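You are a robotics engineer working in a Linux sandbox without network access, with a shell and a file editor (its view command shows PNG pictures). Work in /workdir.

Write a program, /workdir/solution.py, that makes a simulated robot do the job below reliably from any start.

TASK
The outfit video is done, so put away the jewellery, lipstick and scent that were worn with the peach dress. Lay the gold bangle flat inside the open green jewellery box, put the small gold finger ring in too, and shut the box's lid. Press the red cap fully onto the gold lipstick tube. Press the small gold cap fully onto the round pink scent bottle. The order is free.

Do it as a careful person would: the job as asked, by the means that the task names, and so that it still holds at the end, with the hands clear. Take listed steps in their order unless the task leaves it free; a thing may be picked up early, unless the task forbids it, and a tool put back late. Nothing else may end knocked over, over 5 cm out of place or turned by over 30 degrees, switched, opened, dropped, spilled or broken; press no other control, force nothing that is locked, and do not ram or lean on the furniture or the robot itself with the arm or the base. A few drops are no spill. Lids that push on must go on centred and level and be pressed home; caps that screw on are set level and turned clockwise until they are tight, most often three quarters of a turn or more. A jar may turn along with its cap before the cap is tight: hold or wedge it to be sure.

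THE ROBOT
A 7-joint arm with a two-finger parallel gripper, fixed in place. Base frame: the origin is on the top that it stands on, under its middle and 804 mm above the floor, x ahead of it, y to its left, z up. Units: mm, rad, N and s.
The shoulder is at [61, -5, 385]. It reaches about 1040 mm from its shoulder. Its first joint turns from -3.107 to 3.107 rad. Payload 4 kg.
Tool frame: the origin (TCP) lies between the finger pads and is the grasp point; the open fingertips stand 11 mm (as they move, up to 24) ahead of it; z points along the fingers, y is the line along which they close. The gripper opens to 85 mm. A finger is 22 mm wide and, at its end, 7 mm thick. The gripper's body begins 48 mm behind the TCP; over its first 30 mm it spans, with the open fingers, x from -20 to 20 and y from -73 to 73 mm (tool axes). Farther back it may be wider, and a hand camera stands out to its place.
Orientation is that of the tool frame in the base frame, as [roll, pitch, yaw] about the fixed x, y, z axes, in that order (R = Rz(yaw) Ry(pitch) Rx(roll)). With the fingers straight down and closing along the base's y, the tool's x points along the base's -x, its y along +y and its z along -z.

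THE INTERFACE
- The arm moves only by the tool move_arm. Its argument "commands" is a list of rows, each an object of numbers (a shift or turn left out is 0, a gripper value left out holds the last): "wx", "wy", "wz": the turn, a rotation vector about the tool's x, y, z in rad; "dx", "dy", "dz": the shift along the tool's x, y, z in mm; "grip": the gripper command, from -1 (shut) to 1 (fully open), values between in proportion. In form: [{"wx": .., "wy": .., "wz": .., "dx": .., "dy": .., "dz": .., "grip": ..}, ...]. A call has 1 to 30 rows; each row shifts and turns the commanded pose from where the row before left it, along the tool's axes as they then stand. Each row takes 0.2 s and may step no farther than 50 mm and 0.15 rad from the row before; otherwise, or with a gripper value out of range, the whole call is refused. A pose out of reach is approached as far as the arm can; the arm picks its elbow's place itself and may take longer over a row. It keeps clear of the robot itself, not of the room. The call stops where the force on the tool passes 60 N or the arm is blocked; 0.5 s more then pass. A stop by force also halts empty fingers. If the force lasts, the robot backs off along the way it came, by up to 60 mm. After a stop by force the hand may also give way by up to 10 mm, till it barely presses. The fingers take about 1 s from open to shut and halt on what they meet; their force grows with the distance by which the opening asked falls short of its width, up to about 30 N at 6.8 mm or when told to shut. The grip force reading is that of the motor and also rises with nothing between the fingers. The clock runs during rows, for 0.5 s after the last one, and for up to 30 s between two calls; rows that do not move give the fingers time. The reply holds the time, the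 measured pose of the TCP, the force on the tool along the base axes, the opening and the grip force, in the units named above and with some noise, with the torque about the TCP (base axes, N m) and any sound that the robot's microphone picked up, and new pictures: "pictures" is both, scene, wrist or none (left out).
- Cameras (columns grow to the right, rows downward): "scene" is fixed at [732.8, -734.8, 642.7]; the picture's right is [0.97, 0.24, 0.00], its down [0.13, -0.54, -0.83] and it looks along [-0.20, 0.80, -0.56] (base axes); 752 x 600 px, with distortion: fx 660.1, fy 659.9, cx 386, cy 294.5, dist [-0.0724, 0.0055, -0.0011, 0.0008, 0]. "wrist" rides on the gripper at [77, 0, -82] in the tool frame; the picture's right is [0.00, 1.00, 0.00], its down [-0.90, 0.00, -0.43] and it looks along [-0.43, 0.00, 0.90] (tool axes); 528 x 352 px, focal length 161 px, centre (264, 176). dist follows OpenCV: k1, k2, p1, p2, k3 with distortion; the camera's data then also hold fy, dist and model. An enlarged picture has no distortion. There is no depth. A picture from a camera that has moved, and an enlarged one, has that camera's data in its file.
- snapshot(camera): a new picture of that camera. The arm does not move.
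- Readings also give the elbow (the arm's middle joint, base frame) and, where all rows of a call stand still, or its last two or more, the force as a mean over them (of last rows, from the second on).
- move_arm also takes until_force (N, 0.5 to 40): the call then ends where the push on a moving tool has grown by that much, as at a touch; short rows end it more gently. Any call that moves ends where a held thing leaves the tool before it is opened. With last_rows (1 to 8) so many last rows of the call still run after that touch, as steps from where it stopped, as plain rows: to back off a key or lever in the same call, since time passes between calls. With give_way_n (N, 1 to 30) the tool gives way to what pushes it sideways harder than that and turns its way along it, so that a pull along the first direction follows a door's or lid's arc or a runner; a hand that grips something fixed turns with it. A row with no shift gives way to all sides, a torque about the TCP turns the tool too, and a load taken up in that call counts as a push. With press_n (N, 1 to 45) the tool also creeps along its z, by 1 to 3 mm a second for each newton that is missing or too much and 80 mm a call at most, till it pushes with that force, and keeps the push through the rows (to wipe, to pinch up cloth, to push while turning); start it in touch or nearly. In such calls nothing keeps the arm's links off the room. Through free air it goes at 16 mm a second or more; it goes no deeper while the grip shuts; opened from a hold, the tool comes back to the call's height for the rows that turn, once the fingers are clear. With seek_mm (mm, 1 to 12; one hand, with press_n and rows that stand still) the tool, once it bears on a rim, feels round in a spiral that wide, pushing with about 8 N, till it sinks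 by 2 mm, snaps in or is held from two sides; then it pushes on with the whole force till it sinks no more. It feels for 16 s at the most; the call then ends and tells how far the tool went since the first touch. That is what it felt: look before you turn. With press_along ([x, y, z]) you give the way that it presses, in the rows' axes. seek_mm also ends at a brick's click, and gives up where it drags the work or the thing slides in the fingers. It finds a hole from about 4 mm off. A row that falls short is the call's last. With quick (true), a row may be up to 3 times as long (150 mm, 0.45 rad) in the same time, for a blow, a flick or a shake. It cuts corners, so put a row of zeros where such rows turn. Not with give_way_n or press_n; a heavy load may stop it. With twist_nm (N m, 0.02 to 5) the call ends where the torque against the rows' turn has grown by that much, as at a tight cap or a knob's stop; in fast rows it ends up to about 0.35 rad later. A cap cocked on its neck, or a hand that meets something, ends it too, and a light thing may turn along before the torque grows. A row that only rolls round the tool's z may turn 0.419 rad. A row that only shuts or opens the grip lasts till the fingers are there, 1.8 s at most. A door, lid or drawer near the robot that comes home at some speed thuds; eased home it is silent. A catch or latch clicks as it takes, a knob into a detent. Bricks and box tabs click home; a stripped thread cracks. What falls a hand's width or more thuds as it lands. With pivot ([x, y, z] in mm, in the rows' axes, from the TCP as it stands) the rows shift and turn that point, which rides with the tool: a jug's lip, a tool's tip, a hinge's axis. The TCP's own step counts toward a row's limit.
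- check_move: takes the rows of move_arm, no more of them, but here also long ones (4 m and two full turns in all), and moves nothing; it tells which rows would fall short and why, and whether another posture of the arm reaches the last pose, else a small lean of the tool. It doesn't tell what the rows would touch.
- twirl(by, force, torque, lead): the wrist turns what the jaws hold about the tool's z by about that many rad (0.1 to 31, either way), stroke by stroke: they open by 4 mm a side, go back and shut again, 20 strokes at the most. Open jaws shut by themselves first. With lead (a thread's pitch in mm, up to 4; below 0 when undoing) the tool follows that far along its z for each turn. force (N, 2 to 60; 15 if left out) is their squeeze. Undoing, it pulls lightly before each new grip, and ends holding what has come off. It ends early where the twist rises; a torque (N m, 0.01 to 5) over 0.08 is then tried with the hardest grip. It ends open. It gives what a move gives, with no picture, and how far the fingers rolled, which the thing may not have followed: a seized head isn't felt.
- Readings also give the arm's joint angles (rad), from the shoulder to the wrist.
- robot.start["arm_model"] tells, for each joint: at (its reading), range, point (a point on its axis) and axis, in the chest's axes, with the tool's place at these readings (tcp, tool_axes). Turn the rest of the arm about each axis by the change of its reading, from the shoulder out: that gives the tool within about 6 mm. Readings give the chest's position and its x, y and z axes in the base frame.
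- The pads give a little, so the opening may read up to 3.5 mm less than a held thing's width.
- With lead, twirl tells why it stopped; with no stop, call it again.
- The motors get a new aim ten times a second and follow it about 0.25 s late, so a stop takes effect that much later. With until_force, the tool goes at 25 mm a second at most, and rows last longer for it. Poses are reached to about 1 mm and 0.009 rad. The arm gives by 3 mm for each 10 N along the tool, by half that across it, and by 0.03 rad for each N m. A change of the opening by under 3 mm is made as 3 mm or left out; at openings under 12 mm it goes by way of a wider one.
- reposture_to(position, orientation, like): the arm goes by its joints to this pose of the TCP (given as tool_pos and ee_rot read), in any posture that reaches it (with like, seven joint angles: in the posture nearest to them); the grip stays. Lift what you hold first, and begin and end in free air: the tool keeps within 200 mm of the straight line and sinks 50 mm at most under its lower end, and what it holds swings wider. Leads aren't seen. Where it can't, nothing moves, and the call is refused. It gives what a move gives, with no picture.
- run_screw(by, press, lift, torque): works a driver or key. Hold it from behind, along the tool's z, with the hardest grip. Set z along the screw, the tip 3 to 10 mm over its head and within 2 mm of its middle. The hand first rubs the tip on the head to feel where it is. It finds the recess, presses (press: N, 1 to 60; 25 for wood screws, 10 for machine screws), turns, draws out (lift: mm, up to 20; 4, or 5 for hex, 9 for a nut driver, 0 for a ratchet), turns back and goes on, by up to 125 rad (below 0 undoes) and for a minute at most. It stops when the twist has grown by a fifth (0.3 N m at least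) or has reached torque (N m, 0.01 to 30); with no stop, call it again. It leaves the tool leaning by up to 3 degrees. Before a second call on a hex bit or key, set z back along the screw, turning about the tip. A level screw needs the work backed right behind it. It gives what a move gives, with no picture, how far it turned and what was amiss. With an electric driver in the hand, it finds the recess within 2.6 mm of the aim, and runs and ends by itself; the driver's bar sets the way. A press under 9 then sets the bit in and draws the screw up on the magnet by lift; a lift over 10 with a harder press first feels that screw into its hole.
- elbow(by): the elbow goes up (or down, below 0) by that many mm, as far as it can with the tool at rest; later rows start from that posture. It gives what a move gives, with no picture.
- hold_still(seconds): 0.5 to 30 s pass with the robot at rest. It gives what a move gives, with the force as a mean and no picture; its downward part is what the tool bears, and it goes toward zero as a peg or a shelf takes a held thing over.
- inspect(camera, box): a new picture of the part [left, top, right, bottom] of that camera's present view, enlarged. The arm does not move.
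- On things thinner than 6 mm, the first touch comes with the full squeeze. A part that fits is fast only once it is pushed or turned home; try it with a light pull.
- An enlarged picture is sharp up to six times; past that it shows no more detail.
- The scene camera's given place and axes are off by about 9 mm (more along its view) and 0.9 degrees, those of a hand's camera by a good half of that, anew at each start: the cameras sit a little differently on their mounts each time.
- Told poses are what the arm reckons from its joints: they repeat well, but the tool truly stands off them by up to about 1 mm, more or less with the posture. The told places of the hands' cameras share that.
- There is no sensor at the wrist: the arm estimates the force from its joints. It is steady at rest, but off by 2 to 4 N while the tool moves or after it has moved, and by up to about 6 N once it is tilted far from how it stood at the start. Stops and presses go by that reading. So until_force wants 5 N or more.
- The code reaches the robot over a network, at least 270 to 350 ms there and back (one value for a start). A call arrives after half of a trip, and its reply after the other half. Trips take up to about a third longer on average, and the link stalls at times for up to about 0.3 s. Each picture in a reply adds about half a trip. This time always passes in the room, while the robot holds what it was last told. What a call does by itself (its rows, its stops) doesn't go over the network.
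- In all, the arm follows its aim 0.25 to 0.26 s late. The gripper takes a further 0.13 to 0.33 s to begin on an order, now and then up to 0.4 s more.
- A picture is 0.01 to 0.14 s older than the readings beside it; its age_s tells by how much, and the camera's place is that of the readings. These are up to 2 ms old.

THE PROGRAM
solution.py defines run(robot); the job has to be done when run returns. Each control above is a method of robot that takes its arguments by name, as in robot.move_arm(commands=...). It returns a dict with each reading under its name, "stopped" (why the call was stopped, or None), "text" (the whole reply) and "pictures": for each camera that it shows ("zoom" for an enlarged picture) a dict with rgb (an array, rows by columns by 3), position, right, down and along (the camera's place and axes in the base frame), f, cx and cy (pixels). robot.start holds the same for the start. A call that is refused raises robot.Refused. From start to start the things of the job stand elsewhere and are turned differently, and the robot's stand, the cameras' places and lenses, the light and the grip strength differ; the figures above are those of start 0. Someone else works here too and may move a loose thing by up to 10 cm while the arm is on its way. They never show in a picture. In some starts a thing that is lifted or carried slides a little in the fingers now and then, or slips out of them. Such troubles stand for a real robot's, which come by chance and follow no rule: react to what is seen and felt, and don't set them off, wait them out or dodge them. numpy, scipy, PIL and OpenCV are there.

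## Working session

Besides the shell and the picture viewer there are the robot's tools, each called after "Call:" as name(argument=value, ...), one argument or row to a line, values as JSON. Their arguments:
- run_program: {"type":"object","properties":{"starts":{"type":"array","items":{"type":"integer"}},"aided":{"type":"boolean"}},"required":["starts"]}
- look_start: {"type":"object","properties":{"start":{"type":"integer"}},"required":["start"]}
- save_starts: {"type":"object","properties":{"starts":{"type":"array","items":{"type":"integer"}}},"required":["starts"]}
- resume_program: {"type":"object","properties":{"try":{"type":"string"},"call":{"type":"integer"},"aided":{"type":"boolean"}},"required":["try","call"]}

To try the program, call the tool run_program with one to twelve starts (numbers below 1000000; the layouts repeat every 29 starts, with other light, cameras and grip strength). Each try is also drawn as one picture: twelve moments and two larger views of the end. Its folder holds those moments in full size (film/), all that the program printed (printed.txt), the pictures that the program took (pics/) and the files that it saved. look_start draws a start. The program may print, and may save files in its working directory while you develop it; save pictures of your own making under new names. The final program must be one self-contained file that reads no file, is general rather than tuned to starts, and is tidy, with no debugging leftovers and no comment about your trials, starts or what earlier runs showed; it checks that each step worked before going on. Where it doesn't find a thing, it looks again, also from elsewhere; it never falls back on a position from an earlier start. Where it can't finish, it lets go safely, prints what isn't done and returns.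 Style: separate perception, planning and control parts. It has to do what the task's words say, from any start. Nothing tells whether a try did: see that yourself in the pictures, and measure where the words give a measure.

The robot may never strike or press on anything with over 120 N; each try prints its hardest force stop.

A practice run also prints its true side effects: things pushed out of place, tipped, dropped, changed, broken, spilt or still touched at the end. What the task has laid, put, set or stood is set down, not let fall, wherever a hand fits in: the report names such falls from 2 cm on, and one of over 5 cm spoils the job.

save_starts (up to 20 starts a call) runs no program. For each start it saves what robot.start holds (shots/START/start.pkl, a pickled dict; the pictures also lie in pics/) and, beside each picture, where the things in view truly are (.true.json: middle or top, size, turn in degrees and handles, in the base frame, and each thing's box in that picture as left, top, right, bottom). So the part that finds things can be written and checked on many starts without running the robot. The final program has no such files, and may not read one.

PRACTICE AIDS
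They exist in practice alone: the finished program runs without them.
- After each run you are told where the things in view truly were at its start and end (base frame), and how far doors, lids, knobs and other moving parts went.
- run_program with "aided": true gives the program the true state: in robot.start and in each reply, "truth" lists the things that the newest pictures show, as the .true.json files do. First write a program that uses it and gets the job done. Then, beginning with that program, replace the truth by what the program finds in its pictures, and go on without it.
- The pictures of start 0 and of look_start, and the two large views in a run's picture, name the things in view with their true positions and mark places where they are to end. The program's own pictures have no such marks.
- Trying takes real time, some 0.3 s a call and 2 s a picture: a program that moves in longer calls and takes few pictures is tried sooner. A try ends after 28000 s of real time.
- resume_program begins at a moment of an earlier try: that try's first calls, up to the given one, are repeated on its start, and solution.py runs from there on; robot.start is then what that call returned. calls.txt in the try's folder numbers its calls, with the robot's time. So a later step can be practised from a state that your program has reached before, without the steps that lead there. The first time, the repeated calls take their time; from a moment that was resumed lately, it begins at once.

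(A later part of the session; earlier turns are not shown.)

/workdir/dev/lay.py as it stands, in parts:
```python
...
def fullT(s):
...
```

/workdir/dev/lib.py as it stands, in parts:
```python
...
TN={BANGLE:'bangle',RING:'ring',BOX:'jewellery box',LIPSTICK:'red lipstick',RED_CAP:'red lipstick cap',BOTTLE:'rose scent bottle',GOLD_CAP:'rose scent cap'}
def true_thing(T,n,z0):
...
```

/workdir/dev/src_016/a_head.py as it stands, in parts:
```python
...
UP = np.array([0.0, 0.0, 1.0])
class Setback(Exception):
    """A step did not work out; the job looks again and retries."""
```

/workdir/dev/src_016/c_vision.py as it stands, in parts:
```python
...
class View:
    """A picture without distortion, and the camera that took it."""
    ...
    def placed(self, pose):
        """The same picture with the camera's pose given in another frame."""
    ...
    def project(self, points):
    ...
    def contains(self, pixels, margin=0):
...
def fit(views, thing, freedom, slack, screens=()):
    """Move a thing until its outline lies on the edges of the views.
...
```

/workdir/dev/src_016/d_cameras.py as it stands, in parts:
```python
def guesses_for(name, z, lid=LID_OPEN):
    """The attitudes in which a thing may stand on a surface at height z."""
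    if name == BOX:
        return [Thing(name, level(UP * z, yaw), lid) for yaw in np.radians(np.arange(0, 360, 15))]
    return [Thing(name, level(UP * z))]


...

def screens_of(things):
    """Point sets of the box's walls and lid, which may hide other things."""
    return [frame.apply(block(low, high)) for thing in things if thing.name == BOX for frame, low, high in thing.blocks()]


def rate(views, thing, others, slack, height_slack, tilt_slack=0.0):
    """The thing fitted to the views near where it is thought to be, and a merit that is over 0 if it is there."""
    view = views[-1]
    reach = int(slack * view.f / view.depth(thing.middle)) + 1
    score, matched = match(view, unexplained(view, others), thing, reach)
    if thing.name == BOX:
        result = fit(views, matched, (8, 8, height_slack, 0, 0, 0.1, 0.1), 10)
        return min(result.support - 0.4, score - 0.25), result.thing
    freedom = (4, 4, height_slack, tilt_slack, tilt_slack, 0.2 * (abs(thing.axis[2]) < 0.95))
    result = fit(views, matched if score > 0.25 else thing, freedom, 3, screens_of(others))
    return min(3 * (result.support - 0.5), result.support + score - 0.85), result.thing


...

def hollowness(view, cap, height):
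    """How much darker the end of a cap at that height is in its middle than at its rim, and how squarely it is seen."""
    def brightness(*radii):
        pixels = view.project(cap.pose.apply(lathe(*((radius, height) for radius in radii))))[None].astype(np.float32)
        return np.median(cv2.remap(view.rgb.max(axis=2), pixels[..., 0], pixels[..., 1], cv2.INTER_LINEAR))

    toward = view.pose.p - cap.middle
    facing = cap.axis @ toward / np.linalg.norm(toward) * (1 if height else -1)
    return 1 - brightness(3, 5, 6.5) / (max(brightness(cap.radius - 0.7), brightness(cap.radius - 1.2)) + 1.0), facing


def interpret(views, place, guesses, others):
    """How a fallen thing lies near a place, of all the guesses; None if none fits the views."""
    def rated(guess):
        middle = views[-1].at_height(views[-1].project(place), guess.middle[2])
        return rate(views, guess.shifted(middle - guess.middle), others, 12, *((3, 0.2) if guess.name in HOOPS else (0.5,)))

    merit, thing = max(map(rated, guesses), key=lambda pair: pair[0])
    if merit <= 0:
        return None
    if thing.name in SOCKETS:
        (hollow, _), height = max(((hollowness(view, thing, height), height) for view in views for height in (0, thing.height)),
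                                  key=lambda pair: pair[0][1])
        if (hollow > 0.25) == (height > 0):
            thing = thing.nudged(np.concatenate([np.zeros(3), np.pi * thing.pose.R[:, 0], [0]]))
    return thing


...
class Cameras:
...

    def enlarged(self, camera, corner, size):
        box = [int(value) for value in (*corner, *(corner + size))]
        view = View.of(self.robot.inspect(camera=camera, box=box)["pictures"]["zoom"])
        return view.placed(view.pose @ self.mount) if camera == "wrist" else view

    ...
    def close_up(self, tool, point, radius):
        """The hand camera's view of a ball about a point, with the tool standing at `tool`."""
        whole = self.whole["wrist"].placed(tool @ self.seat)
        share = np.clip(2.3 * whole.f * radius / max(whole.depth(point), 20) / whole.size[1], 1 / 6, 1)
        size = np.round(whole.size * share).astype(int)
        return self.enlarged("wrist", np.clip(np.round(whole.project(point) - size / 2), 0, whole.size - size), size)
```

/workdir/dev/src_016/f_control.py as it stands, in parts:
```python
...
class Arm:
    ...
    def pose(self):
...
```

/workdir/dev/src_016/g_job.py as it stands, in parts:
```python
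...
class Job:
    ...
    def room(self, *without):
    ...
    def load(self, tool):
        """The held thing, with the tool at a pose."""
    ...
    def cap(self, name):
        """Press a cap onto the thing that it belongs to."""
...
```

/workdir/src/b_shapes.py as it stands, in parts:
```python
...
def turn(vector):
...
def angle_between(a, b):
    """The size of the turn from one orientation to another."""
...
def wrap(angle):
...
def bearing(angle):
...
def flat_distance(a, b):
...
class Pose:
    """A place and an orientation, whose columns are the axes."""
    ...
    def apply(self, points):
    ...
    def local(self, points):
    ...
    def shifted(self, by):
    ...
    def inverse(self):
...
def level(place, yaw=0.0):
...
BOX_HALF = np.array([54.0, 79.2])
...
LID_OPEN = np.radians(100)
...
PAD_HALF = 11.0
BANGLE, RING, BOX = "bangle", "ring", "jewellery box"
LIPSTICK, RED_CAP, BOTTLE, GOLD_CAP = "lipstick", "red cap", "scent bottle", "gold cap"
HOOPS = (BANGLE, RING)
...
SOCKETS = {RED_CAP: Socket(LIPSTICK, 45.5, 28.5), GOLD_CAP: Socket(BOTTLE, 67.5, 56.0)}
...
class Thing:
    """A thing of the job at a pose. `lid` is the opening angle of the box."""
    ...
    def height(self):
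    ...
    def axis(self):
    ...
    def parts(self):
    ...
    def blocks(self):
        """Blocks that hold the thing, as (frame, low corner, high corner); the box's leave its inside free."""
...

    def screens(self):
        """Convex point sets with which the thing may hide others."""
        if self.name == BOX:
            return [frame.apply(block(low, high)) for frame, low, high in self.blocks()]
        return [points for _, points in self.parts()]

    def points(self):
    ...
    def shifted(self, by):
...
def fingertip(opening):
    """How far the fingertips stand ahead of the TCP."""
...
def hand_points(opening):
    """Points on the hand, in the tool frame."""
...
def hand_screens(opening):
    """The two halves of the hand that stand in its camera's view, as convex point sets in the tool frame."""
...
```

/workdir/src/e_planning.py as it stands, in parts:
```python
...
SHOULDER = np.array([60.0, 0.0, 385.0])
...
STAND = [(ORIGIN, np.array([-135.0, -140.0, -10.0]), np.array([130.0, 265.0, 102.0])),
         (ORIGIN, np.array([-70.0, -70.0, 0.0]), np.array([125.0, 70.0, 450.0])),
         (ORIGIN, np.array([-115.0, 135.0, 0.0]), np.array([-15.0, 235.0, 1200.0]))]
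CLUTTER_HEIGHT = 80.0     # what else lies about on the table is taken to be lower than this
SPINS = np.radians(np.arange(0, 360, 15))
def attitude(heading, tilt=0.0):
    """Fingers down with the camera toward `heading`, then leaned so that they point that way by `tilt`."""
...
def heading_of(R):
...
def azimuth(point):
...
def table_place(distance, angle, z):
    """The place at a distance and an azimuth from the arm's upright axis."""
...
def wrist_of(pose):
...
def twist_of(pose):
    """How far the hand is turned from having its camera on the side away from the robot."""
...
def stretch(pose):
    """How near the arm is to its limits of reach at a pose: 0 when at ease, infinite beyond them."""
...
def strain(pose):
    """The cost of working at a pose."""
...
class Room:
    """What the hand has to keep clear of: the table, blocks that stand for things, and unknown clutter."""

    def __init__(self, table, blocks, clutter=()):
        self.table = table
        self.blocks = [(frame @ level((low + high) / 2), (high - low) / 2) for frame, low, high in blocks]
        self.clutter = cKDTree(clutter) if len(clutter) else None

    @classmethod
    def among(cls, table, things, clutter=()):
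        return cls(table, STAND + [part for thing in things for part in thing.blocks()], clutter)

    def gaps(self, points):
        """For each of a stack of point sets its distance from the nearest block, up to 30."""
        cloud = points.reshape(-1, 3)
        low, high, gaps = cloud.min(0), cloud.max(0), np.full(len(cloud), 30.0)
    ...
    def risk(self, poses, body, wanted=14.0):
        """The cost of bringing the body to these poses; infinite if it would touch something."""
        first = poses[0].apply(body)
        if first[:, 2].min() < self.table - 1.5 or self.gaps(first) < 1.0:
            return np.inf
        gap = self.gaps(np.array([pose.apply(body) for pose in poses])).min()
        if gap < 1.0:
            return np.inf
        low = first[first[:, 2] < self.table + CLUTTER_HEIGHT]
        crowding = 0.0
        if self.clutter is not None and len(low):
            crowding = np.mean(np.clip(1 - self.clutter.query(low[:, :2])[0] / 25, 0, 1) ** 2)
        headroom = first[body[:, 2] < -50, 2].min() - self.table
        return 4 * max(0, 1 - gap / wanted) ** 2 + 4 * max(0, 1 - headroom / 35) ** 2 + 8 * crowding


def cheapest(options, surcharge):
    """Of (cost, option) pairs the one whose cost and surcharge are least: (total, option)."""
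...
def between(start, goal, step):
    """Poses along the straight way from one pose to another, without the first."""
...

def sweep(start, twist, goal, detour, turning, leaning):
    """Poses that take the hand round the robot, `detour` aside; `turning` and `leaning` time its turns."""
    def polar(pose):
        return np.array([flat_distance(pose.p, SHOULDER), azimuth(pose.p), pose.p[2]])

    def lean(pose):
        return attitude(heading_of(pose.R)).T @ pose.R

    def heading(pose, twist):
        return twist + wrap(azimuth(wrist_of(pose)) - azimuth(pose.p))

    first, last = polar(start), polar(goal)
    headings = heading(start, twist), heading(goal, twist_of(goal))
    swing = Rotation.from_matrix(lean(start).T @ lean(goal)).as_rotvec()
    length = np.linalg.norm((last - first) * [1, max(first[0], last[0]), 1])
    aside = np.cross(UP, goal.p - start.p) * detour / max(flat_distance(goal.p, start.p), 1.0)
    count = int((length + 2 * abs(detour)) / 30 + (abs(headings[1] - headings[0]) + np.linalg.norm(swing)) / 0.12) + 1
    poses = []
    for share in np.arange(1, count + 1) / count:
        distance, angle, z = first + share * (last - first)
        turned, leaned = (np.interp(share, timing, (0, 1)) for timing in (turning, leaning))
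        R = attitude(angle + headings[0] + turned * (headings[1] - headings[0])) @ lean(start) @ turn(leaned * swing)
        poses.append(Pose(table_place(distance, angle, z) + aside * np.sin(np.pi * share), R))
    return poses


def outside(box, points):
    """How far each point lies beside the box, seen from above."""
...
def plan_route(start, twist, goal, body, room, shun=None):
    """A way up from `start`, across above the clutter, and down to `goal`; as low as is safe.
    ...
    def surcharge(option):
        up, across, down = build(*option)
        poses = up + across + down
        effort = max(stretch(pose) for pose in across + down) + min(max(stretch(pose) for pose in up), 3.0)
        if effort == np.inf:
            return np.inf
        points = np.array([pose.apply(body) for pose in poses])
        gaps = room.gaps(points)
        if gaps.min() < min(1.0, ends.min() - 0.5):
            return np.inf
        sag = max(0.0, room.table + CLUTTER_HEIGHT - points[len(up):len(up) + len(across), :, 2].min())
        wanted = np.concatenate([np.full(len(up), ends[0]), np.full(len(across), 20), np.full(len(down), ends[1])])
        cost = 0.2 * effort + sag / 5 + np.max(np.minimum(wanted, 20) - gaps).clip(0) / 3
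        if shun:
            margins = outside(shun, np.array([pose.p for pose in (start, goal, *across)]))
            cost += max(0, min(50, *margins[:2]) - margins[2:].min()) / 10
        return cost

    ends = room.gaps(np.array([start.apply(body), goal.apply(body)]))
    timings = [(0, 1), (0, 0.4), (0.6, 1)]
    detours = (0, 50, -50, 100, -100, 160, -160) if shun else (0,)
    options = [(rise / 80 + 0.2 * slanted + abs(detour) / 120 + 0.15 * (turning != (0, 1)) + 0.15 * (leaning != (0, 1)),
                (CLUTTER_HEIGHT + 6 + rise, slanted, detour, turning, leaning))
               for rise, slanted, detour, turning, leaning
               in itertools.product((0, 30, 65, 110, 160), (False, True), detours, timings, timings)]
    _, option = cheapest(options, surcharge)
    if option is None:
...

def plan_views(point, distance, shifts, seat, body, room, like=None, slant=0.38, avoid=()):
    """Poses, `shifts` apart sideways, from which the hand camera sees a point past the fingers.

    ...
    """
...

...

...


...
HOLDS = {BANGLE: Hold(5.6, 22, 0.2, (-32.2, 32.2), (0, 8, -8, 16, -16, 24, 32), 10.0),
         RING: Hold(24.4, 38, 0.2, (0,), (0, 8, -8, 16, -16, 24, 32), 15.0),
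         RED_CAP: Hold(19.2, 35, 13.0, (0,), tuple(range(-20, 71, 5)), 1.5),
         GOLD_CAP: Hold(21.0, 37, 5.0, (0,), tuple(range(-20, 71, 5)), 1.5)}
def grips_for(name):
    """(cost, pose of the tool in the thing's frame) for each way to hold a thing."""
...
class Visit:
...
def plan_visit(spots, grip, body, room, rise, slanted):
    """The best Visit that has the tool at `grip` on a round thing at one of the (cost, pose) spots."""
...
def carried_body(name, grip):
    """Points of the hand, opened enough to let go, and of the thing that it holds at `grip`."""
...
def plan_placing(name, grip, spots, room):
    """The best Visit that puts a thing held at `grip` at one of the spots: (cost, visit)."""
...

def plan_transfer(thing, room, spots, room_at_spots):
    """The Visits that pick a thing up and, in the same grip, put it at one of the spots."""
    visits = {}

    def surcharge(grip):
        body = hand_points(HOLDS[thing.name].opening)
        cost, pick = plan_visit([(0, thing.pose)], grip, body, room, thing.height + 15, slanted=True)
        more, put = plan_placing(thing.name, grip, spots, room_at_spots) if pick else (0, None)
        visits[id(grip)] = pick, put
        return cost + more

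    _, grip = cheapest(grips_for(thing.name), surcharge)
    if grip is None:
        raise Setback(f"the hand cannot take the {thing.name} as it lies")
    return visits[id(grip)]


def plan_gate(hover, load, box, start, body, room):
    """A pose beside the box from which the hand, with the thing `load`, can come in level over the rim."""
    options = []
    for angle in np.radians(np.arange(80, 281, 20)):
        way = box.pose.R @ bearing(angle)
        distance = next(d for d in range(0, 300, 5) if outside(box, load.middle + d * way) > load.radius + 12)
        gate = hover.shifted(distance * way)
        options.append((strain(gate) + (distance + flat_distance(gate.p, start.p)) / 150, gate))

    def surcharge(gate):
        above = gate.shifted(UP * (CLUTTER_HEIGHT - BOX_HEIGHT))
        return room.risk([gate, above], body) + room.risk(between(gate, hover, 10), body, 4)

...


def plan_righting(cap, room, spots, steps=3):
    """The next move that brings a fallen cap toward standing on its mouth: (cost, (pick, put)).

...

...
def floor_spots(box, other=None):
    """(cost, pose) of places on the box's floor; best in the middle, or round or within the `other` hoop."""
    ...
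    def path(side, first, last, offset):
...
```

```bash
cd /workdir; cat > dev/edit.py <<'E'
def sub(path, old, new):
    s=open(path).read(); assert s.count(old)==1,(path,s.count(old),old[:70]); open(path,'w').write(s.replace(old,new))
def cut(path, start, end, new=''):
    s=open(path).read(); assert s.count(start)==1,(path,s.count(start),start); a=s.index(start); b=s.index(end,a+1) if end else len(s); open(path,'w').write(s[:a]+new+s[b:])
B,V,C,P,F,J=['src/%s.py'%n for n in ('b_shapes','c_vision','d_cameras','e_planning','f_control','g_job')]
E
python - <<'E'
import sys; sys.path.insert(0,'dev')
from edit import *
# perception
sub(C,'''def guesses_for(name, z, lid=LID_OPEN):''','''def guesses_for(name, z, lids=(LID_OPEN,)):''')
sub(C,'''for yaw in np.radians(np.arange(0, 360, 15))]
    return [Thing(name, level(UP * z))]''','''for yaw in np.radians(np.arange(0, 360, 15)) for lid in lids]
    return [Thing(name, level(UP * z))]''')
cut(C,'def screens_of(things):','def rate(','''def screens_of(things):
    """Point sets of the box's walls and lid, which may hide other things."""
    return [screen for thing in things if thing.name == BOX for screen in thing.screens()]


def shown_share(view, screens, points):
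    """The share of the points that a view would show past the screens."""
    hulls = [cv2.convexHull(view.project(screen).astype(np.float32)) for screen in screens]
    return np.mean([view.contains(pixel) and all(cv2.pointPolygonTest(hull, pixel.tolist(), False) < 0 for hull in hulls)
                    for pixel in view.project(points)])


''')
sub(C,'''def hollowness(''','''def is_unmoved(view, thing, screens, tolerance):
    """Whether what the view shows of a thing past the screens lies where it should."""
    result = fit([view], thing, (2, 2, 0.5, 0, 0, 0.02 * (thing.name == BOX)), 1.5 * tolerance, screens)
    return result.support > 0.45 and flat_distance(result.thing.middle, thing.middle) < tolerance


def hollowness(''')
sub(C,'''    if thing.name in SOCKETS:
        (hollow, _), height''','''    if thing.name in HOOPS and thing.axis[2] > np.cos(0.14):
        thing = Thing(thing.name, level(thing.middle - UP * thing.height / 2))
    if thing.name in SOCKETS:
        (hollow, _), height''')
sub(C,'''    def enlarged(self''','''    def prospect(self, tool):
        """The hand camera's whole field of view with the tool at a pose, for planning."""
        return self.whole["wrist"].placed(tool @ self.seat)

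    def enlarged(self''')
sub(C,'''        whole = self.whole["wrist"].placed(tool @ self.seat)
        share''','''        whole = self.prospect(tool)
        share''')
# planning
sub(P,'''    """What the hand has to keep clear of: the table, blocks that stand for things, and unknown clutter."""

    def __init__(self, table, blocks, clutter=()):
        self.table = table''','''    """What the hand has to keep clear of: the table, blocks that stand for things, and unknown clutter.

    It also keeps the hand from the poses in `failures`, so that a second try goes another way.
    """

    def __init__(self, table, blocks, clutter=(), failures=()):
        self.table, self.failures = table, failures''')
sub(P,'''clutter=()):
        return cls(table, STAND + [part for thing in things for part in thing.blocks()], clutter)''','''clutter=(), failures=()):
        return cls(table, STAND + [part for thing in things for part in thing.blocks()], clutter, failures)''')
sub(P,'''        return 4 * max(0, 1 - gap / wanted) ** 2 + 4 * max(0, 1 - headroom / 35) ** 2 + 8 * crowding''',
'''        repeats = sum(max(0, 1 - np.linalg.norm(failure.p - poses[0].p) / 100 - angle_between(failure.R, poses[0].R) / 0.6)
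                      for failure in self.failures)
        return 4 * max(0, 1 - gap / wanted) ** 2 + 4 * max(0, 1 - headroom / 35) ** 2 + 8 * crowding + repeats''')
cut(P,'def plan_gate(','def plan_righting(','''def gate_offsets(load, box):
    """Level shifts that take a thing from over the box to beside it, on the sides where the lid is not."""
    ways = [box.pose.R @ bearing(angle) for angle in np.radians(np.arange(80, 281, 20))]
    return [way * next(d for d in range(0, 300, 5) if outside(box, load.middle + d * way) > load.radius + 12) for way in ways]


def plan_lookout(hover, offsets, start, shown, body, room):
    """A pose at one of the offsets from a hover, where the hand camera sees well and from where the hand can come in.

    `shown` tells for a pose how much of what matters is in view.
    """
    def surcharge(pose):
        above = pose.shifted(UP * 30)
        return 3 * (1 - shown(pose)) + room.risk([pose, above], body) + room.risk(between(pose, hover, 10), body, 4)

    poses = [hover.shifted(offset) for offset in offsets]
    options = [(strain(pose) + (flat_distance(pose.p, hover.p) + flat_distance(pose.p, start.p)) / 150, pose) for pose in poses]
    return cheapest(options, surcharge)[1] or hover


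''')
sub(P,'''def plan_transfer(thing, room, spots, room_at_spots):
    """The Visits that pick a thing up and, in the same grip, put it at one of the spots."""
    visits = {}

    def surcharge(grip):
        body = hand_points(HOLDS[thing.name].opening)
        cost, pick = plan_visit([(0, thing.pose)], grip, body, room, thing.height + 15, slanted=True)
        more, put = plan_placing(thing.name, grip, spots, room_at_spots) if pick else (0, None)
        visits[id(grip)] = pick, put
        return cost + more

    _, grip = cheapest(grips_for(thing.name), surcharge)
    if grip is None:
        raise Setback(f"the hand cannot take the {thing.name} as it lies")
    return visits[id(grip)]
''','''def plan_transfer(thing, room, spots, room_at_spots):
    """The Visits that pick a thing up and, in the same grip, put it at one of the spots; None if there are none."""
    visits = {}

    def surcharge(grip):
        body = hand_points(HOLDS[thing.name].opening)
        cost, pick = plan_visit([(0, thing.pose)], grip, body, room, thing.height + 15, slanted=True)
        more, put = plan_placing(thing.name, grip, spots, room_at_spots) if pick else (0, None)
        visits[id(grip)] = pick, put
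        return cost + more

    _, grip = cheapest(grips_for(thing.name), surcharge)
    return grip and visits[id(grip)]


def plan_pushing(cap, room):
    """The Visit at which the shut fingertips bear on the top of a cap."""
    visits = []
    for tilt in np.radians((0, 10, 20, 30, 40)):
        R = attitude(0, tilt)
        grip = Pose(UP * cap.height - R @ [-PAD_HALF * (tilt > 0), 0, fingertip(0)], R)
        cost, visit = plan_visit([(0, cap.pose)], grip, hand_points(0), room, 20, slanted=False)
        visits.append((cost + 3 * tilt, visit))
    _, visit = min(visits, key=lambda pair: pair[0])
    if visit is None:
        raise Setback(f"the hand cannot get onto the {cap.name}")
    return visit
''')
sub(P,'detours = (0, 50, -50, 100, -100, 160, -160) if shun else (0,)','detours = (0, 50, -50, 100, -100, 160, -160, 230, -230) if shun else (0,)')
sub(P,'margins[2:].min()) / 10','margins[2:].min()) / 5')
E
cat > dev/plan1.py <<'E'
from lay import *
import time
seat=Pose(np.array([77,0,-81.5]),np.array([[0,1,0],[-.9027,0,-.4301],[-.4301,0,.9027]]).T)
eye=View(np.zeros((352,528,3),np.uint8),seat,161,(264,176))
for s in eval(sys.argv[1]):
    T,z0=fullT(s); th={n:true_thing(T,n,z0) for n in TN if TN[n] in T}; t0=time.time(); o=[]
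    oth=lambda *x:[t for n,t in th.items() if n not in x]
    d=lambda v:'%4.1f/%2d'%(twist_of(v.pose),np.degrees(np.arccos(min(1,-v.pose.R[2,2]))))
    for n in (BANGLE,RING,BOX,RED_CAP,GOLD_CAP):
        if n not in th: continue
        try:
            if n==BOX: th[BOX]=replace(th[BOX],lid=0); continue
            base=SOCKETS[n].base if n in SOCKETS else BOX
            spots=floor_spots(th[BOX],th[BANGLE] if n==RING else None) if base==BOX else [(0,th[base].pose.shifted(UP*SOCKETS[n].home))]
            r1=Room.among(z0,oth(n)); r2=Room.among(z0,oth(n,*(HOOPS if base==BOX else [base]))); v=plan_transfer(th[n],r1,spots,r2)[0]
            grip=th[n].pose.inverse()@v.pose; c,w=plan_placing(n,grip,spots,r2); body=carried_body(n,grip)
            scr=hand_screens(round(HOLDS[n].width))+Thing(n,grip.inverse()).screens(); pts=th[base].points()[::3]
            shown=lambda p: shown_share(eye,scr,p.local(pts))
            off=gate_offsets(Thing(n,w.hover@grip.inverse()),th[BOX]) if base==BOX else [45*bearing(a) for a in SPINS[::3]]
            gate=plan_lookout(w.hover,off,v.hover,shown,body,r2)
            rt=plan_route(v.hover,twist_of(v.hover),gate,body,Room.among(z0,oth(n)),th[BOX]); ps=np.array([(p@grip.inverse()).p for p in [v.hover]+rt])
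            o.append('len %3d top %3d out %3d shown %.1f'%(np.linalg.norm(np.diff(ps,axis=0),axis=1).sum(),ps[:,2].max(),outside(th[BOX],ps).min(),shown(gate)))
            th[n]=Thing(n,w.pose@grip.inverse())
            if base!=BOX: o[-1]+=' push '+d(plan_pushing(th[n],r2))
        except Setback as e: o.append(n+' FAIL '+str(e))
    print('%2d'%s,' | '.join(o),'%.0fs'%(time.time()-t0))
E
export OMP_NUM_THREADS=1; cd dev; (python plan1.py "range(0,15)" > /tmp/a.txt 2>&1 & python plan1.py "range(15,29)" > /tmp/b.txt 2>&1; wait); cat /tmp/a.txt /tmp/b.txt
```

```text
 0 len 337 top  82 out  48 shown 0.0 | len 246 top  82 out  26 shown 0.0 | len  82 top  82 out 145 shown 1.0 push -0.0/ 0 | len 166 top  85 out 267 shown 1.0 push -0.1/19 1s
 1 len 186 top  82 out  49 shown 0.1 | len 341 top  82 out  26 shown 0.0 | len 316 top  82 out  75 shown 1.0 push  0.1/ 0 | len 139 top  85 out 282 shown 1.0 push  0.0/39 1s
 2 len 200 top  82 out  49 shown 0.0 | len 241 top  82 out  25 shown 0.0 | len  59 top  82 out 127 shown 1.0 push -0.2/ 0 | len 133 top  85 out 295 shown 1.0 push -0.0/19 1s
 3 len 307 top  82 out  49 shown 0.1 | len 228 top  82 out  26 shown 0.0 | len  62 top  82 out 143 shown 1.0 push  0.0/ 0 | len 186 top  85 out 382 shown 0.8 push  0.1/39 1s
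 4 len 178 top  82 out  50 shown 0.0 | len 118 top  82 out  25 shown 0.0 | len  83 top  82 out 368 shown 1.0 push -0.0/ 0 | len 137 top  85 out 156 shown 0.9 push -0.2/39 2s
 5 len 225 top  82 out  48 shown 0.0 | len 181 top  82 out  25 shown 0.0 | len 113 top  82 out 233 shown 1.0 push -0.1/ 0 | len 155 top  85 out 235 shown 1.0 push  0.1/19 1s
 6 len 268 top  82 out  49 shown 0.0 | len 152 top  82 out  26 shown 0.0 | len 228 top  82 out  94 shown 1.0 push -0.1/ 0 | len 201 top  85 out 349 shown 1.0 push -0.1/29 1s
 7 len 278 top  82 out  48 shown 0.0 | len 352 top  82 out  25 shown 0.0 | len 311 top  82 out  49 shown 1.0 push -0.0/ 0 | len 197 top  85 out 334 shown 1.0 push -0.1/29 1s
 8 len 329 top  86 out  49 shown 0.1 | len 503 top  86 out  24 shown 0.1 | len 181 top  86 out 164 shown 1.0 push -0.1/39 | len 169 top  89 out 340 shown 1.0 push -2.5/ 9 1s
 9 len 333 top  82 out  51 shown 0.0 | len 164 top  82 out  25 shown 0.0 | len 257 top  82 out  58 shown 1.0 push -0.0/ 0 | len 177 top  85 out 395 shown 1.0 push -0.1/29 1s
10 len 233 top  82 out  49 shown 0.0 | len 152 top  82 out  26 shown 0.0 | len 173 top  82 out 166 shown 1.0 push  0.1/ 0 | len 149 top  85 out 360 shown 0.9 push  0.1/39 1s
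11 len 306 top  82 out  52 shown 0.1 | len 495 top  82 out  26 shown 0.0 1s
12 len 464 top 116 out  48 shown 0.0 | len 596 top  86 out   0 shown 0.0 | len 296 top  86 out 107 shown 1.0 push  2.4/20 | len 179 top  89 out 299 shown 0.7 | gold cap FAIL the hand cannot get onto the gold cap 7s
13 len 148 top  82 out  49 shown 0.1 | len 243 top  82 out  25 shown 0.0 | len 142 top  82 out 261 shown 1.0 push -0.0/ 0 | len 167 top  85 out 267 shown 1.0 push  0.2/39 1s
14 len 445 top  82 out  50 shown 0.0 | len 551 top 147 out   0 shown 0.0 | len 156 top  82 out 403 shown 1.0 push  0.0/ 0 | len 165 top  85 out  28 shown 1.0 push -0.1/ 0 5s
15 len 341 top 116 out  49 shown 0.1 | len 980 top 246 out  25 shown 0.0 | len 235 top  86 out  65 shown 1.0 push -0.0/20 | len 206 top  89 out 142 shown 1.0 push -0.0/ 0 6s
16 len 519 top  82 out  48 shown 0.0 | len 462 top  82 out  25 shown 0.0 | len 137 top  82 out 137 shown 1.0 push  2.5/20 | len 155 top  85 out 350 shown 1.0 push -0.0/10 2s
17 len 478 top 112 out  48 shown 0.0 | len 688 top  82 out  10 shown 0.0 | len 109 top  82 out 114 shown 1.0 push -0.1/ 0 | len 229 top  85 out 428 shown 0.9 push -0.1/29 7s
18 len 492 top  86 out  49 shown 0.0 | len 260 top  86 out  26 shown 0.0 | len 200 top  86 out  58 shown 1.0 push  0.1/ 0 | len 216 top  89 out 465 shown 1.0 push  0.1/29 2s
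19 len 727 top  82 out  48 shown 0.0 | len 782 top 192 out   0 shown 0.0 | len 678 top 192 out  32 shown 1.0 push  0.0/ 0 | len 282 top  85 out 289 shown 0.9 push -0.1/ 0 9s
20 len 275 top  82 out  50 shown 0.0 | len 458 top  82 out  26 shown 0.0 | len  91 top  82 out  62 shown 1.0 push  2.4/10 | len 123 top  85 out 454 shown 1.0 push -0.1/10 2s
21 len 406 top  82 out  48 shown 0.0 | len 314 top  82 out  26 shown 0.0 | len 401 top 112 out  32 shown 1.0 push -2.3/10 | len 200 top  85 out 495 shown 0.9 push  0.0/39 3s
22 len 569 top  86 out  50 shown 0.0 | len 384 top  86 out  27 shown 0.0 | len 141 top  86 out 131 shown 1.0 push -0.0/ 0 | len 200 top  89 out 354 shown 0.7 | gold cap FAIL the hand cannot get onto the gold cap 3s
23 len 289 top  82 out  51 shown 0.0 | len 193 top  82 out  26 shown 0.0 | len 108 top  82 out 184 shown 1.0 push -0.1/ 0 | len 281 top  85 out 215 shown 0.9 push  0.0/ 0 1s
24 len 382 top  82 out  48 shown 0.0 | len 391 top  82 out  26 shown 0.0 | len 154 top  82 out 113 shown 1.0 push  0.0/ 0 | len 108 top  85 out 333 shown 0.9 push  0.1/29 2s
25 len 168 top  82 out  49 shown 0.1 | len 153 top  82 out  26 shown 0.0 | len 256 top  82 out  58 shown 1.0 push  0.1/ 0 | len 276 top  85 out 213 shown 1.0 push  0.1/ 0 1s
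26 len 122 top  82 out  49 shown 0.1 | len 135 top  82 out  25 shown 0.0 | len 142 top  82 out 123 shown 1.0 push  0.1/ 0 | len 128 top  85 out 347 shown 0.9 push  0.1/39 1s
27 len 284 top  82 out  51 shown 0.0 | len 171 top  82 out  25 shown 0.0 | len 103 top  82 out 104 shown 1.0 push  0.1/ 0 | len 161 top  85 out 356 shown 1.0 push  0.1/29 1s
28 len 843 top  82 out  48 shown 0.0 | len 682 top  82 out  28 shown 0.1 6s
```

```bash
cd /workdir; python - <<'E'
import sys; sys.path.insert(0,'dev')
from edit import *
sub(B,'''    def screens(self):''','''    def landmark(self):
        """Points of the part that places the thing best in a picture."""
        return next(points for colour, points in self.parts() if colour != "pink")

    def screens(self):''')
sub(P,'np.radians((0, 10, 20, 30, 40)):','np.radians(np.arange(0, 61, 10)):')
E
cd dev; sed -i 's/pts=th\[base\].points()\[::3\]/pts=th[base].landmark()/' plan1.py
python - <<'E'
s=open('plan1.py').read()
s=s.replace("            th[n]=Thing(n,w.pose@grip.inverse())\n","""            if len(sys.argv)>2:
                q=lambda p:tuple(np.round([450-p[1]*.7,720-p[0]*.7]).astype(int).tolist())
                if n==BANGLE:
                    im=np.full((760,800,3),255,np.uint8); cv2.putText(im,str(s),(10,40),0,1.2,(0,0,0),2)
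                    for t in th.values():
                        for _,pp in t.parts(): cv2.polylines(im,[cv2.convexHull(np.array([q(p) for p in pp]))],True,(0,0,0))
                    cv2.circle(im,q(SHOULDER),int(200*.7),(200,200,200)); cv2.circle(im,q(SHOULDER),int(720*.7),(200,200,200))
                c={BANGLE:(255,0,0),RING:(0,0,255)}.get(n,(0,160,0)); cv2.polylines(im,[np.array([q(p) for p in ps])],False,c,2)
                for p in [v.hover]+rt[::3]: cv2.line(im,q(p.p),q(p.p+p.R[:,0]*30),c,1)
                cv2.imwrite('/tmp/r%02d.png'%s,im)
            th[n]=Thing(n,w.pose@grip.inverse())
""")
open('plan1.py','w').write(s)
E
export OMP_NUM_THREADS=1; (python plan1.py "[12,14,15]" p > /tmp/a.txt 2>&1 & python plan1.py "[17,19,28]" p > /tmp/b.txt 2>&1; wait); cat /tmp/a.txt /tmp/b.txt; python tile.py /tmp/t.png 3 560 /tmp/r12.png /tmp/r14.png /tmp/r15.png /tmp/r17.png /tmp/r19.png /tmp/r28.png
```

```text
12 len 464 top 116 out  48 shown 0.2 | len 477 top  86 out  28 shown 0.8 | len 194 top  86 out 114 shown 1.0 push  2.4/20 | len 179 top  89 out 299 shown 1.0 push  0.1/50 1s
14 len 830 top 192 out  41 shown 0.8 | len 551 top 147 out   0 shown 0.4 | len 156 top  82 out 403 shown 1.0 push  0.0/ 0 | len 165 top  85 out  28 shown 1.0 push -0.1/ 0 7s
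15 len 341 top 116 out  49 shown 0.5 | ring FAIL there is no clear way for the hand | len 235 top  86 out  65 shown 0.9 push -0.0/20 | len 206 top  89 out 142 shown 1.0 push -0.0/ 0 5s
17 len 478 top 112 out  48 shown 0.2 | len 688 top  82 out  10 shown 0.4 | len 109 top  82 out 114 shown 1.0 push -0.1/ 0 | len 238 top  85 out 428 shown 1.0 push -0.1/29 6s
19 len 727 top  82 out  48 shown 0.2 | len 711 top  82 out  28 shown 0.8 | len 678 top 192 out  32 shown 1.0 push  0.0/ 0 | len 282 top  85 out 289 shown 1.0 push -0.1/ 0 5s
28 len 917 top 192 out  48 shown 0.6 | len 682 top  82 out  28 shown 0.6 6s
```

View /tmp/t.png

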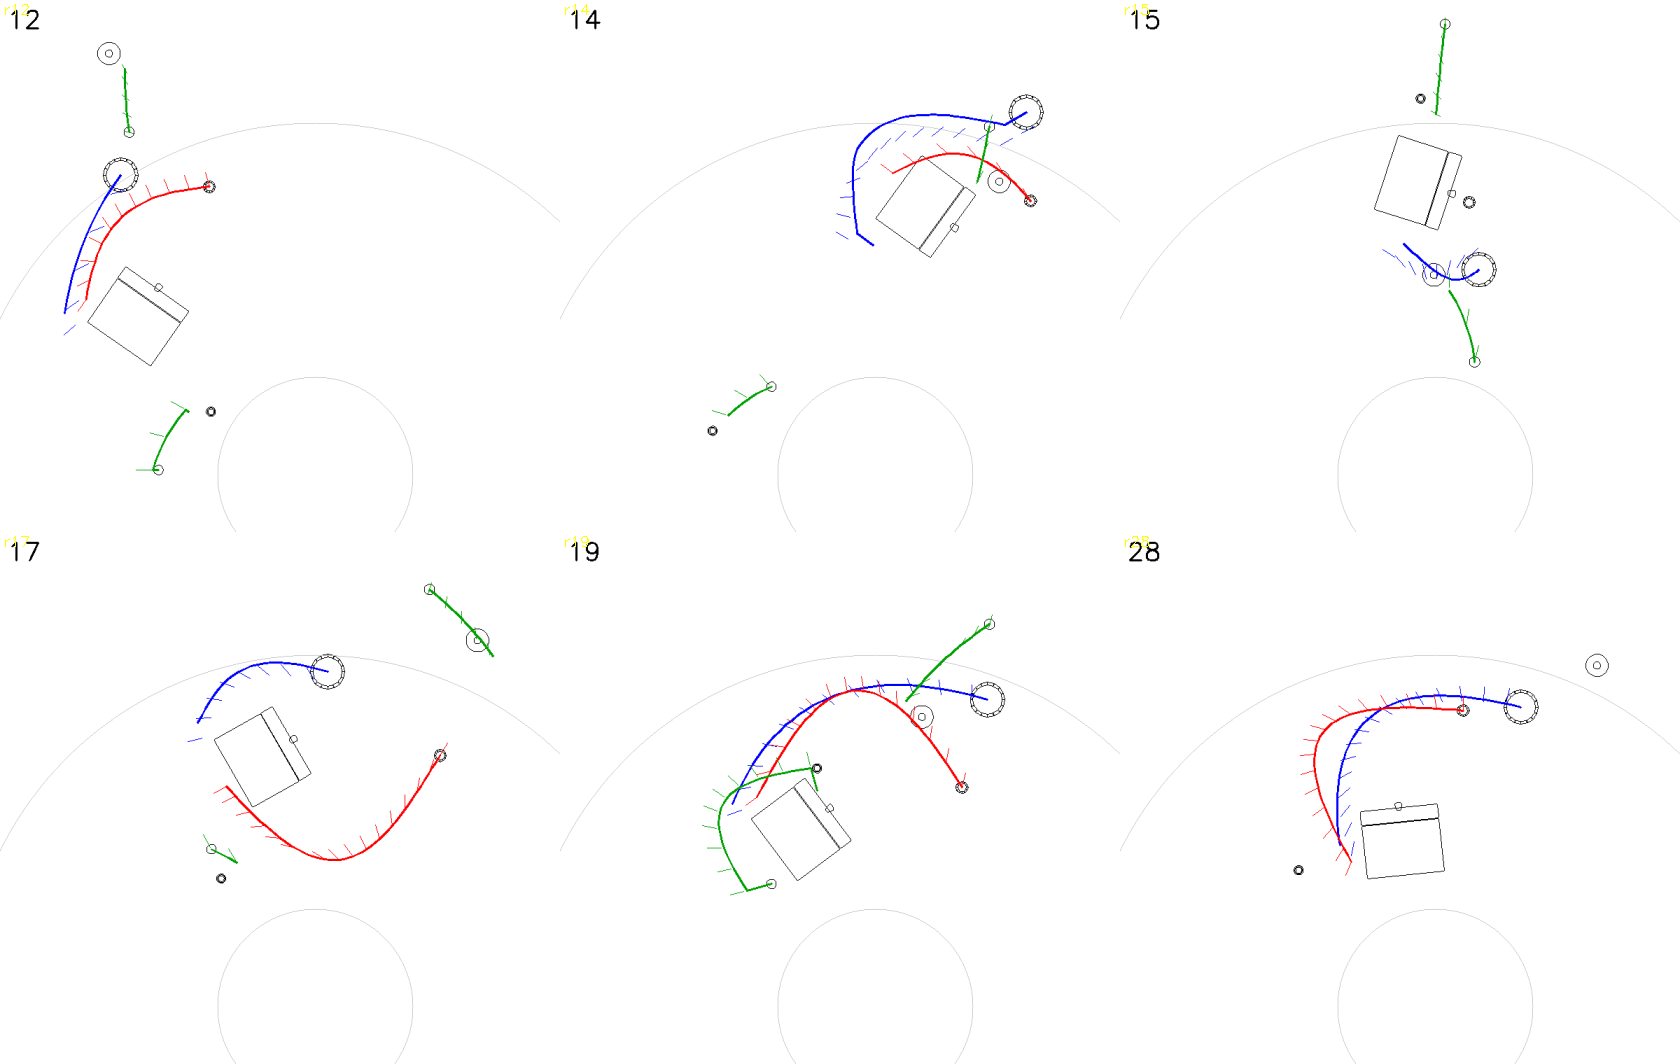

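```bash
cd /workdir; python - <<'E'
import sys; sys.path.insert(0,'dev')
from edit import *
cut(P,'def sweep(','def plan_views(','''def sweep(start, twist, goal, way, turning, leaning):
    """Poses that take the hand round the robot by the places in `way`; `turning` and `leaning` time its turns."""
    def lean(pose):
        return attitude(heading_of(pose.R)).T @ pose.R

    def heading(pose, twist):
        return twist + wrap(azimuth(wrist_of(pose)) - azimuth(pose.p))

    stops = [start.p, *way, goal.p]
    marks = np.cumsum([0] + [flat_distance(a, b) + 1 for a, b in zip(stops, stops[1:])])
    distances, angles = [flat_distance(stop, SHOULDER) for stop in stops], [azimuth(stop) for stop in stops]
    first, last = heading(start, twist), heading(goal, twist_of(goal))
    swing = Rotation.from_matrix(lean(start).T @ lean(goal)).as_rotvec()
    count = int(np.hypot(marks[-1], goal.p[2] - start.p[2]) / 30 + (abs(last - first) + np.linalg.norm(swing)) / 0.13) + 1
    poses = []
    for share in np.arange(1, count + 1) / count:
        distance, angle = (np.interp(share * marks[-1], marks, values) for values in (distances, angles))
        turned, leaned = (np.interp(share, timing, (0, 1)) for timing in (turning, leaning))
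        R = attitude(angle + first + turned * (last - first)) @ lean(start) @ turn(leaned * swing)
        poses.append(Pose(table_place(distance, angle, start.p[2] + share * (goal.p[2] - start.p[2])), R))
    return poses


def outside(box, points):
    """How far each point lies beside the box, seen from above."""
    return np.linalg.norm(np.maximum(np.abs(box.pose.local(points)[..., :2]) - BOX_HALF, 0), axis=-1)


def ways_round(box, start, goal, room):
    """(cost, places passed) of the best ways round the box; they stay among the things, so over the table."""
    among = cv2.convexHull(np.float32([start, goal, *(frame.p for frame, _ in room.blocks)])[:, :2].copy())
    ways = [[]]
    for margin in (45, 80, 120):
        corners = box.pose.apply(np.array([(1, 1, 0), (1, -1, 0), (-1, -1, 0), (-1, 1, 0)]) * [*BOX_HALF + margin, 0])
        ways += [[corners[(first + step * k) % 4] for k in range(count)]
                 for first in range(4) for step, count in ((1, 1), (1, 2), (-1, 2))]
    options = []
    for way in ways:
        stops = [start, *way, goal]
        if not way or outside(box, np.linspace(stops[:-1], stops[1:], 12)).min() > 0:
            extra = sum(map(flat_distance, stops, stops[1:])) - flat_distance(start, goal)
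            astray = max(-cv2.pointPolygonTest(among, stop[:2].tolist(), True) for stop in stops)
            options.append((extra / 200 + max(0, astray - 40) / 40, way))
    return sorted(options, key=lambda pair: pair[0])[:7]


def plan_route(start, twist, goal, body, room, shun=None):
    """A way up from `start`, across above the clutter, and down to `goal`, as low as is safe: (cost, poses).

    It goes round the box `shun` rather than over it, so that nothing can fall into that from a height.
    """
    def raised(pose, height, slanted):
        rise = max(0.0, room.table + height - pose.apply(body)[:, 2].min())
        return pose.shifted(rise * (pose.R[:, 2] / min(pose.R[2, 2], -0.5) if slanted else UP))

    def build(height, slanted, *manner):
        top, far = raised(start, height, slanted), raised(goal, height, slanted)
        return between(start, top, 15), sweep(top, twist, far, *manner), between(far, goal, 15)

    def surcharge(option):
        up, across, down = build(*option)
        effort = max(stretch(pose) for pose in across + down) + min(max(stretch(pose) for pose in up), 3.0)
        if effort == np.inf:
            return np.inf
        points = np.array([pose.apply(body) for pose in up + across + down])
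        gaps = room.gaps(points)
        if gaps.min() < min(1.0, ends[0] - 0.5):
            return np.inf
        sag = max(0.0, room.table + CLUTTER_HEIGHT - points[len(up):len(up) + len(across), :, 2].min())
        wanted = np.concatenate([np.full(len(up), ends[0]), np.full(len(across), 20), np.full(len(down), ends[1])])
        cost = 0.2 * effort + sag / 5 + np.max(np.minimum(wanted, 20) - gaps).clip(0) / 3
        if shun:
            margins = outside(shun, points[:, body[:, 2] > 15].mean(1))
            cost += max(0, min(30, margins[0], margins[-1]) - margins.min()) / 4
        return cost

    ends = room.gaps(np.array([start.apply(body), goal.apply(body)]))
    ways = ways_round(shun, start.p, goal.p, room) if shun else [(0, [])]
    timings = [(0, 1), (0, 0.4), (0.6, 1)]
    options = [(extra + rise / 80 + 0.2 * slanted + 0.15 * (turning != (0, 1)) + 0.15 * (leaning != (0, 1)),
                (CLUTTER_HEIGHT + 6 + rise, slanted, way, turning, leaning))
               for rise, slanted, (extra, way), turning, leaning
               in itertools.product((0, 30, 65, 110, 160), (False, True), ways, timings, timings)]
    cost, option = cheapest(options, surcharge)
    if option is None:
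        return cost, None
    up, across, down = build(*option)
    return cost, [up[-1], *across, down[-1]]


''')
cut(P,'def plan_lookout(','def plan_righting(','''def plan_lookout(hover, offsets, start, wish, body, room):
    """A pose at one of the offsets from a hover, from which the hand can come in; `wish` gives a pose's further cost."""
    def surcharge(pose):
        cost = room.risk([pose, pose.shifted(UP * 30)], body) + room.risk(between(pose, hover, 10), body, 4)
        return cost + wish(pose) if cost < np.inf else cost

    poses = [hover.shifted(offset) for offset in offsets]
    options = [(strain(pose) + (flat_distance(pose.p, hover.p) + flat_distance(pose.p, start.p)) / 200, pose) for pose in poses]
    return cheapest(options, surcharge)[1] or hover


''')
s=open('dev/plan1.py').read()
s=s.replace("gate=plan_lookout(w.hover,off,v.hover,shown,body,r2)","route=lambda p:plan_route(v.hover,twist_of(v.hover),p,body,Room.among(z0,oth(n)),th[BOX] if n in HOOPS else None)\n            gate=plan_lookout(w.hover,off,v.hover,lambda p:3*max(0,0.7-shown(p))+route(p)[0],body,r2)")
s=s.replace("rt=plan_route(v.hover,twist_of(v.hover),gate,body,Room.among(z0,oth(n)),th[BOX]);","rt=route(gate)[1];")
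open('dev/plan1.py','w').write(s)
E
cd dev; export OMP_NUM_THREADS=1; (python plan1.py "range(0,16)" p > /tmp/a.txt 2>&1 & python plan1.py "range(16,29)" p > /tmp/b.txt 2>&1; wait); cat /tmp/a.txt /tmp/b.txt | sed 's/ push[^|]*\/..//g'; python tile.py /tmp/t.png 4 420 /tmp/r{08,12,14,15,16,17,19,20,21,22,24,28}.png
```

```text
 0 len 337 top  82 out  48 shown 0.2 | len 163 top  82 out  28 shown 0.8 | len  82 top  82 out 145 shown 1.0 | len 136 top  85 out 298 shown 1.0 2s
 1 len 184 top  82 out  52 shown 0.6 | len 381 top  82 out  25 shown 0.4 | len 316 top  82 out  75 shown 1.0 | len 135 top  85 out 282 shown 1.0 2s
 2 len 198 top  82 out  48 shown 0.2 | len 241 top  82 out  25 shown 0.4 | len  59 top  82 out 127 shown 1.0 | len 133 top  85 out 295 shown 1.0 1s
 3 len 323 top  82 out  52 shown 0.6 | len 145 top  82 out  24 shown 0.8 | len  62 top  82 out 143 shown 1.0 | len 177 top  85 out 382 shown 1.0 1s
 4 len 319 top  82 out  41 shown 0.6 | len 118 top  82 out  25 shown 0.4 | len  55 top  82 out 378 shown 0.9 | len 116 top  85 out 156 shown 0.7 3s
 5 len 225 top  82 out  48 shown 0.2 | len 204 top  82 out  26 shown 0.4 | len 113 top  82 out 233 shown 1.0 | len 155 top  85 out 235 shown 1.0 2s
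 6 len 273 top  82 out  48 shown 0.2 | len 152 top  82 out  26 shown 0.4 | len 228 top  82 out  94 shown 1.0 | len 172 top  85 out 349 shown 1.0 1s
 7 len 278 top  82 out  48 shown 0.2 | len 321 top  82 out  28 shown 0.8 | len 311 top  82 out  49 shown 1.0 | len 188 top  85 out 334 shown 1.0 2s
 8 len 332 top  86 out  49 shown 0.5 | len 524 top 116 out  24 shown 0.8 | len 181 top  86 out 164 shown 1.0 | len 169 top  89 out 340 shown 1.0 7s
 9 len 325 top  82 out  49 shown 0.5 | len 164 top  82 out  25 shown 0.4 | len 257 top  82 out  58 shown 1.0 | len 147 top  85 out 395 shown 1.0 3s
10 len 296 top  82 out  51 shown 0.2 | len 152 top  82 out  26 shown 0.4 | len 139 top  82 out 165 shown 1.0 | len 117 top  85 out 352 shown 1.0 1s
11 len 306 top  82 out  52 shown 0.6 | len 536 top  82 out  25 shown 0.4 1s
12 len 422 top  86 out  48 shown 0.2 | len 480 top  86 out  28 shown 0.8 | len 221 top  86 out 109 shown 0.8 | len 173 top  89 out 299 shown 0.8 26s
13 len 146 top  82 out  52 shown 0.6 | len 243 top  82 out  25 shown 0.4 | len 142 top  82 out 261 shown 1.0 | len 151 top  85 out 267 shown 1.0 2s
14 len 405 top  82 out  40 shown 0.4 | len 440 top 147 out  25 shown 0.8 | len 156 top  82 out 403 shown 1.0 | len 165 top  85 out  28 shown 1.0 24s
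15 len 351 top 116 out  49 shown 0.5 | len 658 top 151 out  27 shown 0.5 | len 235 top  86 out  65 shown 0.9 | len 206 top  89 out 142 shown 1.0 26s
16 len 540 top  82 out  48 shown 0.2 | len 323 top  82 out  28 shown 0.8 | len 137 top  82 out 137 shown 1.0 | len 155 top  85 out 350 shown 1.0 4s
17 len 431 top  82 out  48 shown 0.2 | len 779 top 112 out  25 shown 0.4 | len  75 top  82 out 119 shown 0.7 | len 238 top  85 out 428 shown 1.0 21s
18 len 483 top  86 out  48 shown 0.4 | len 260 top  86 out  26 shown 0.4 | len 168 top  86 out  27 shown 1.0 | len 188 top  89 out 465 shown 1.0 5s
19 len 755 top  82 out  48 shown 0.2 | len 612 top  82 out  28 shown 0.8 | len 325 top 112 out   0 shown 1.0 | len 282 top  85 out 289 shown 1.0 24s
20 len 275 top  82 out  50 shown 0.2 | len 458 top  82 out  26 shown 0.4 | len  91 top  82 out  62 shown 1.0 | len 123 top  85 out 454 shown 1.0 2s
21 len 406 top  82 out  48 shown 0.2 | len 256 top  82 out  28 shown 0.6 | len 263 top  82 out   0 shown 1.0 | len 188 top  85 out 495 shown 0.9 3s
22 len 586 top 151 out  50 shown 0.6 | len 117 top  86 out  28 shown 0.5 | len 141 top  86 out 131 shown 1.0 | len 200 top  89 out 354 shown 1.0 19s
23 len 339 top  82 out  52 shown 0.6 | len 193 top  82 out  26 shown 0.4 | len 108 top  82 out 184 shown 1.0 | len 281 top  85 out 215 shown 1.0 3s
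24 len 382 top  82 out  48 shown 0.2 | len 224 top  82 out  28 shown 0.6 | len 154 top  82 out 113 shown 1.0 | len  95 top  85 out 333 shown 0.7 6s
25 len 159 top  82 out  52 shown 0.6 | len 191 top  82 out  25 shown 0.4 | len 256 top  82 out  58 shown 1.0 | len 276 top  85 out 213 shown 1.0 1s
26 len 137 top  82 out  48 shown 0.6 | len 135 top  82 out  25 shown 0.4 | len 142 top  82 out 123 shown 1.0 | len 110 top  85 out 347 shown 1.0 1s
27 len 290 top  82 out  49 shown 0.5 | len 171 top  82 out  25 shown 0.4 | len 103 top  82 out 104 shown 1.0 | len 127 top  85 out 374 shown 1.0 2s
28 len 879 top 192 out  48 shown 0.6 | len 604 top 112 out  28 shown 0.6 13s
```

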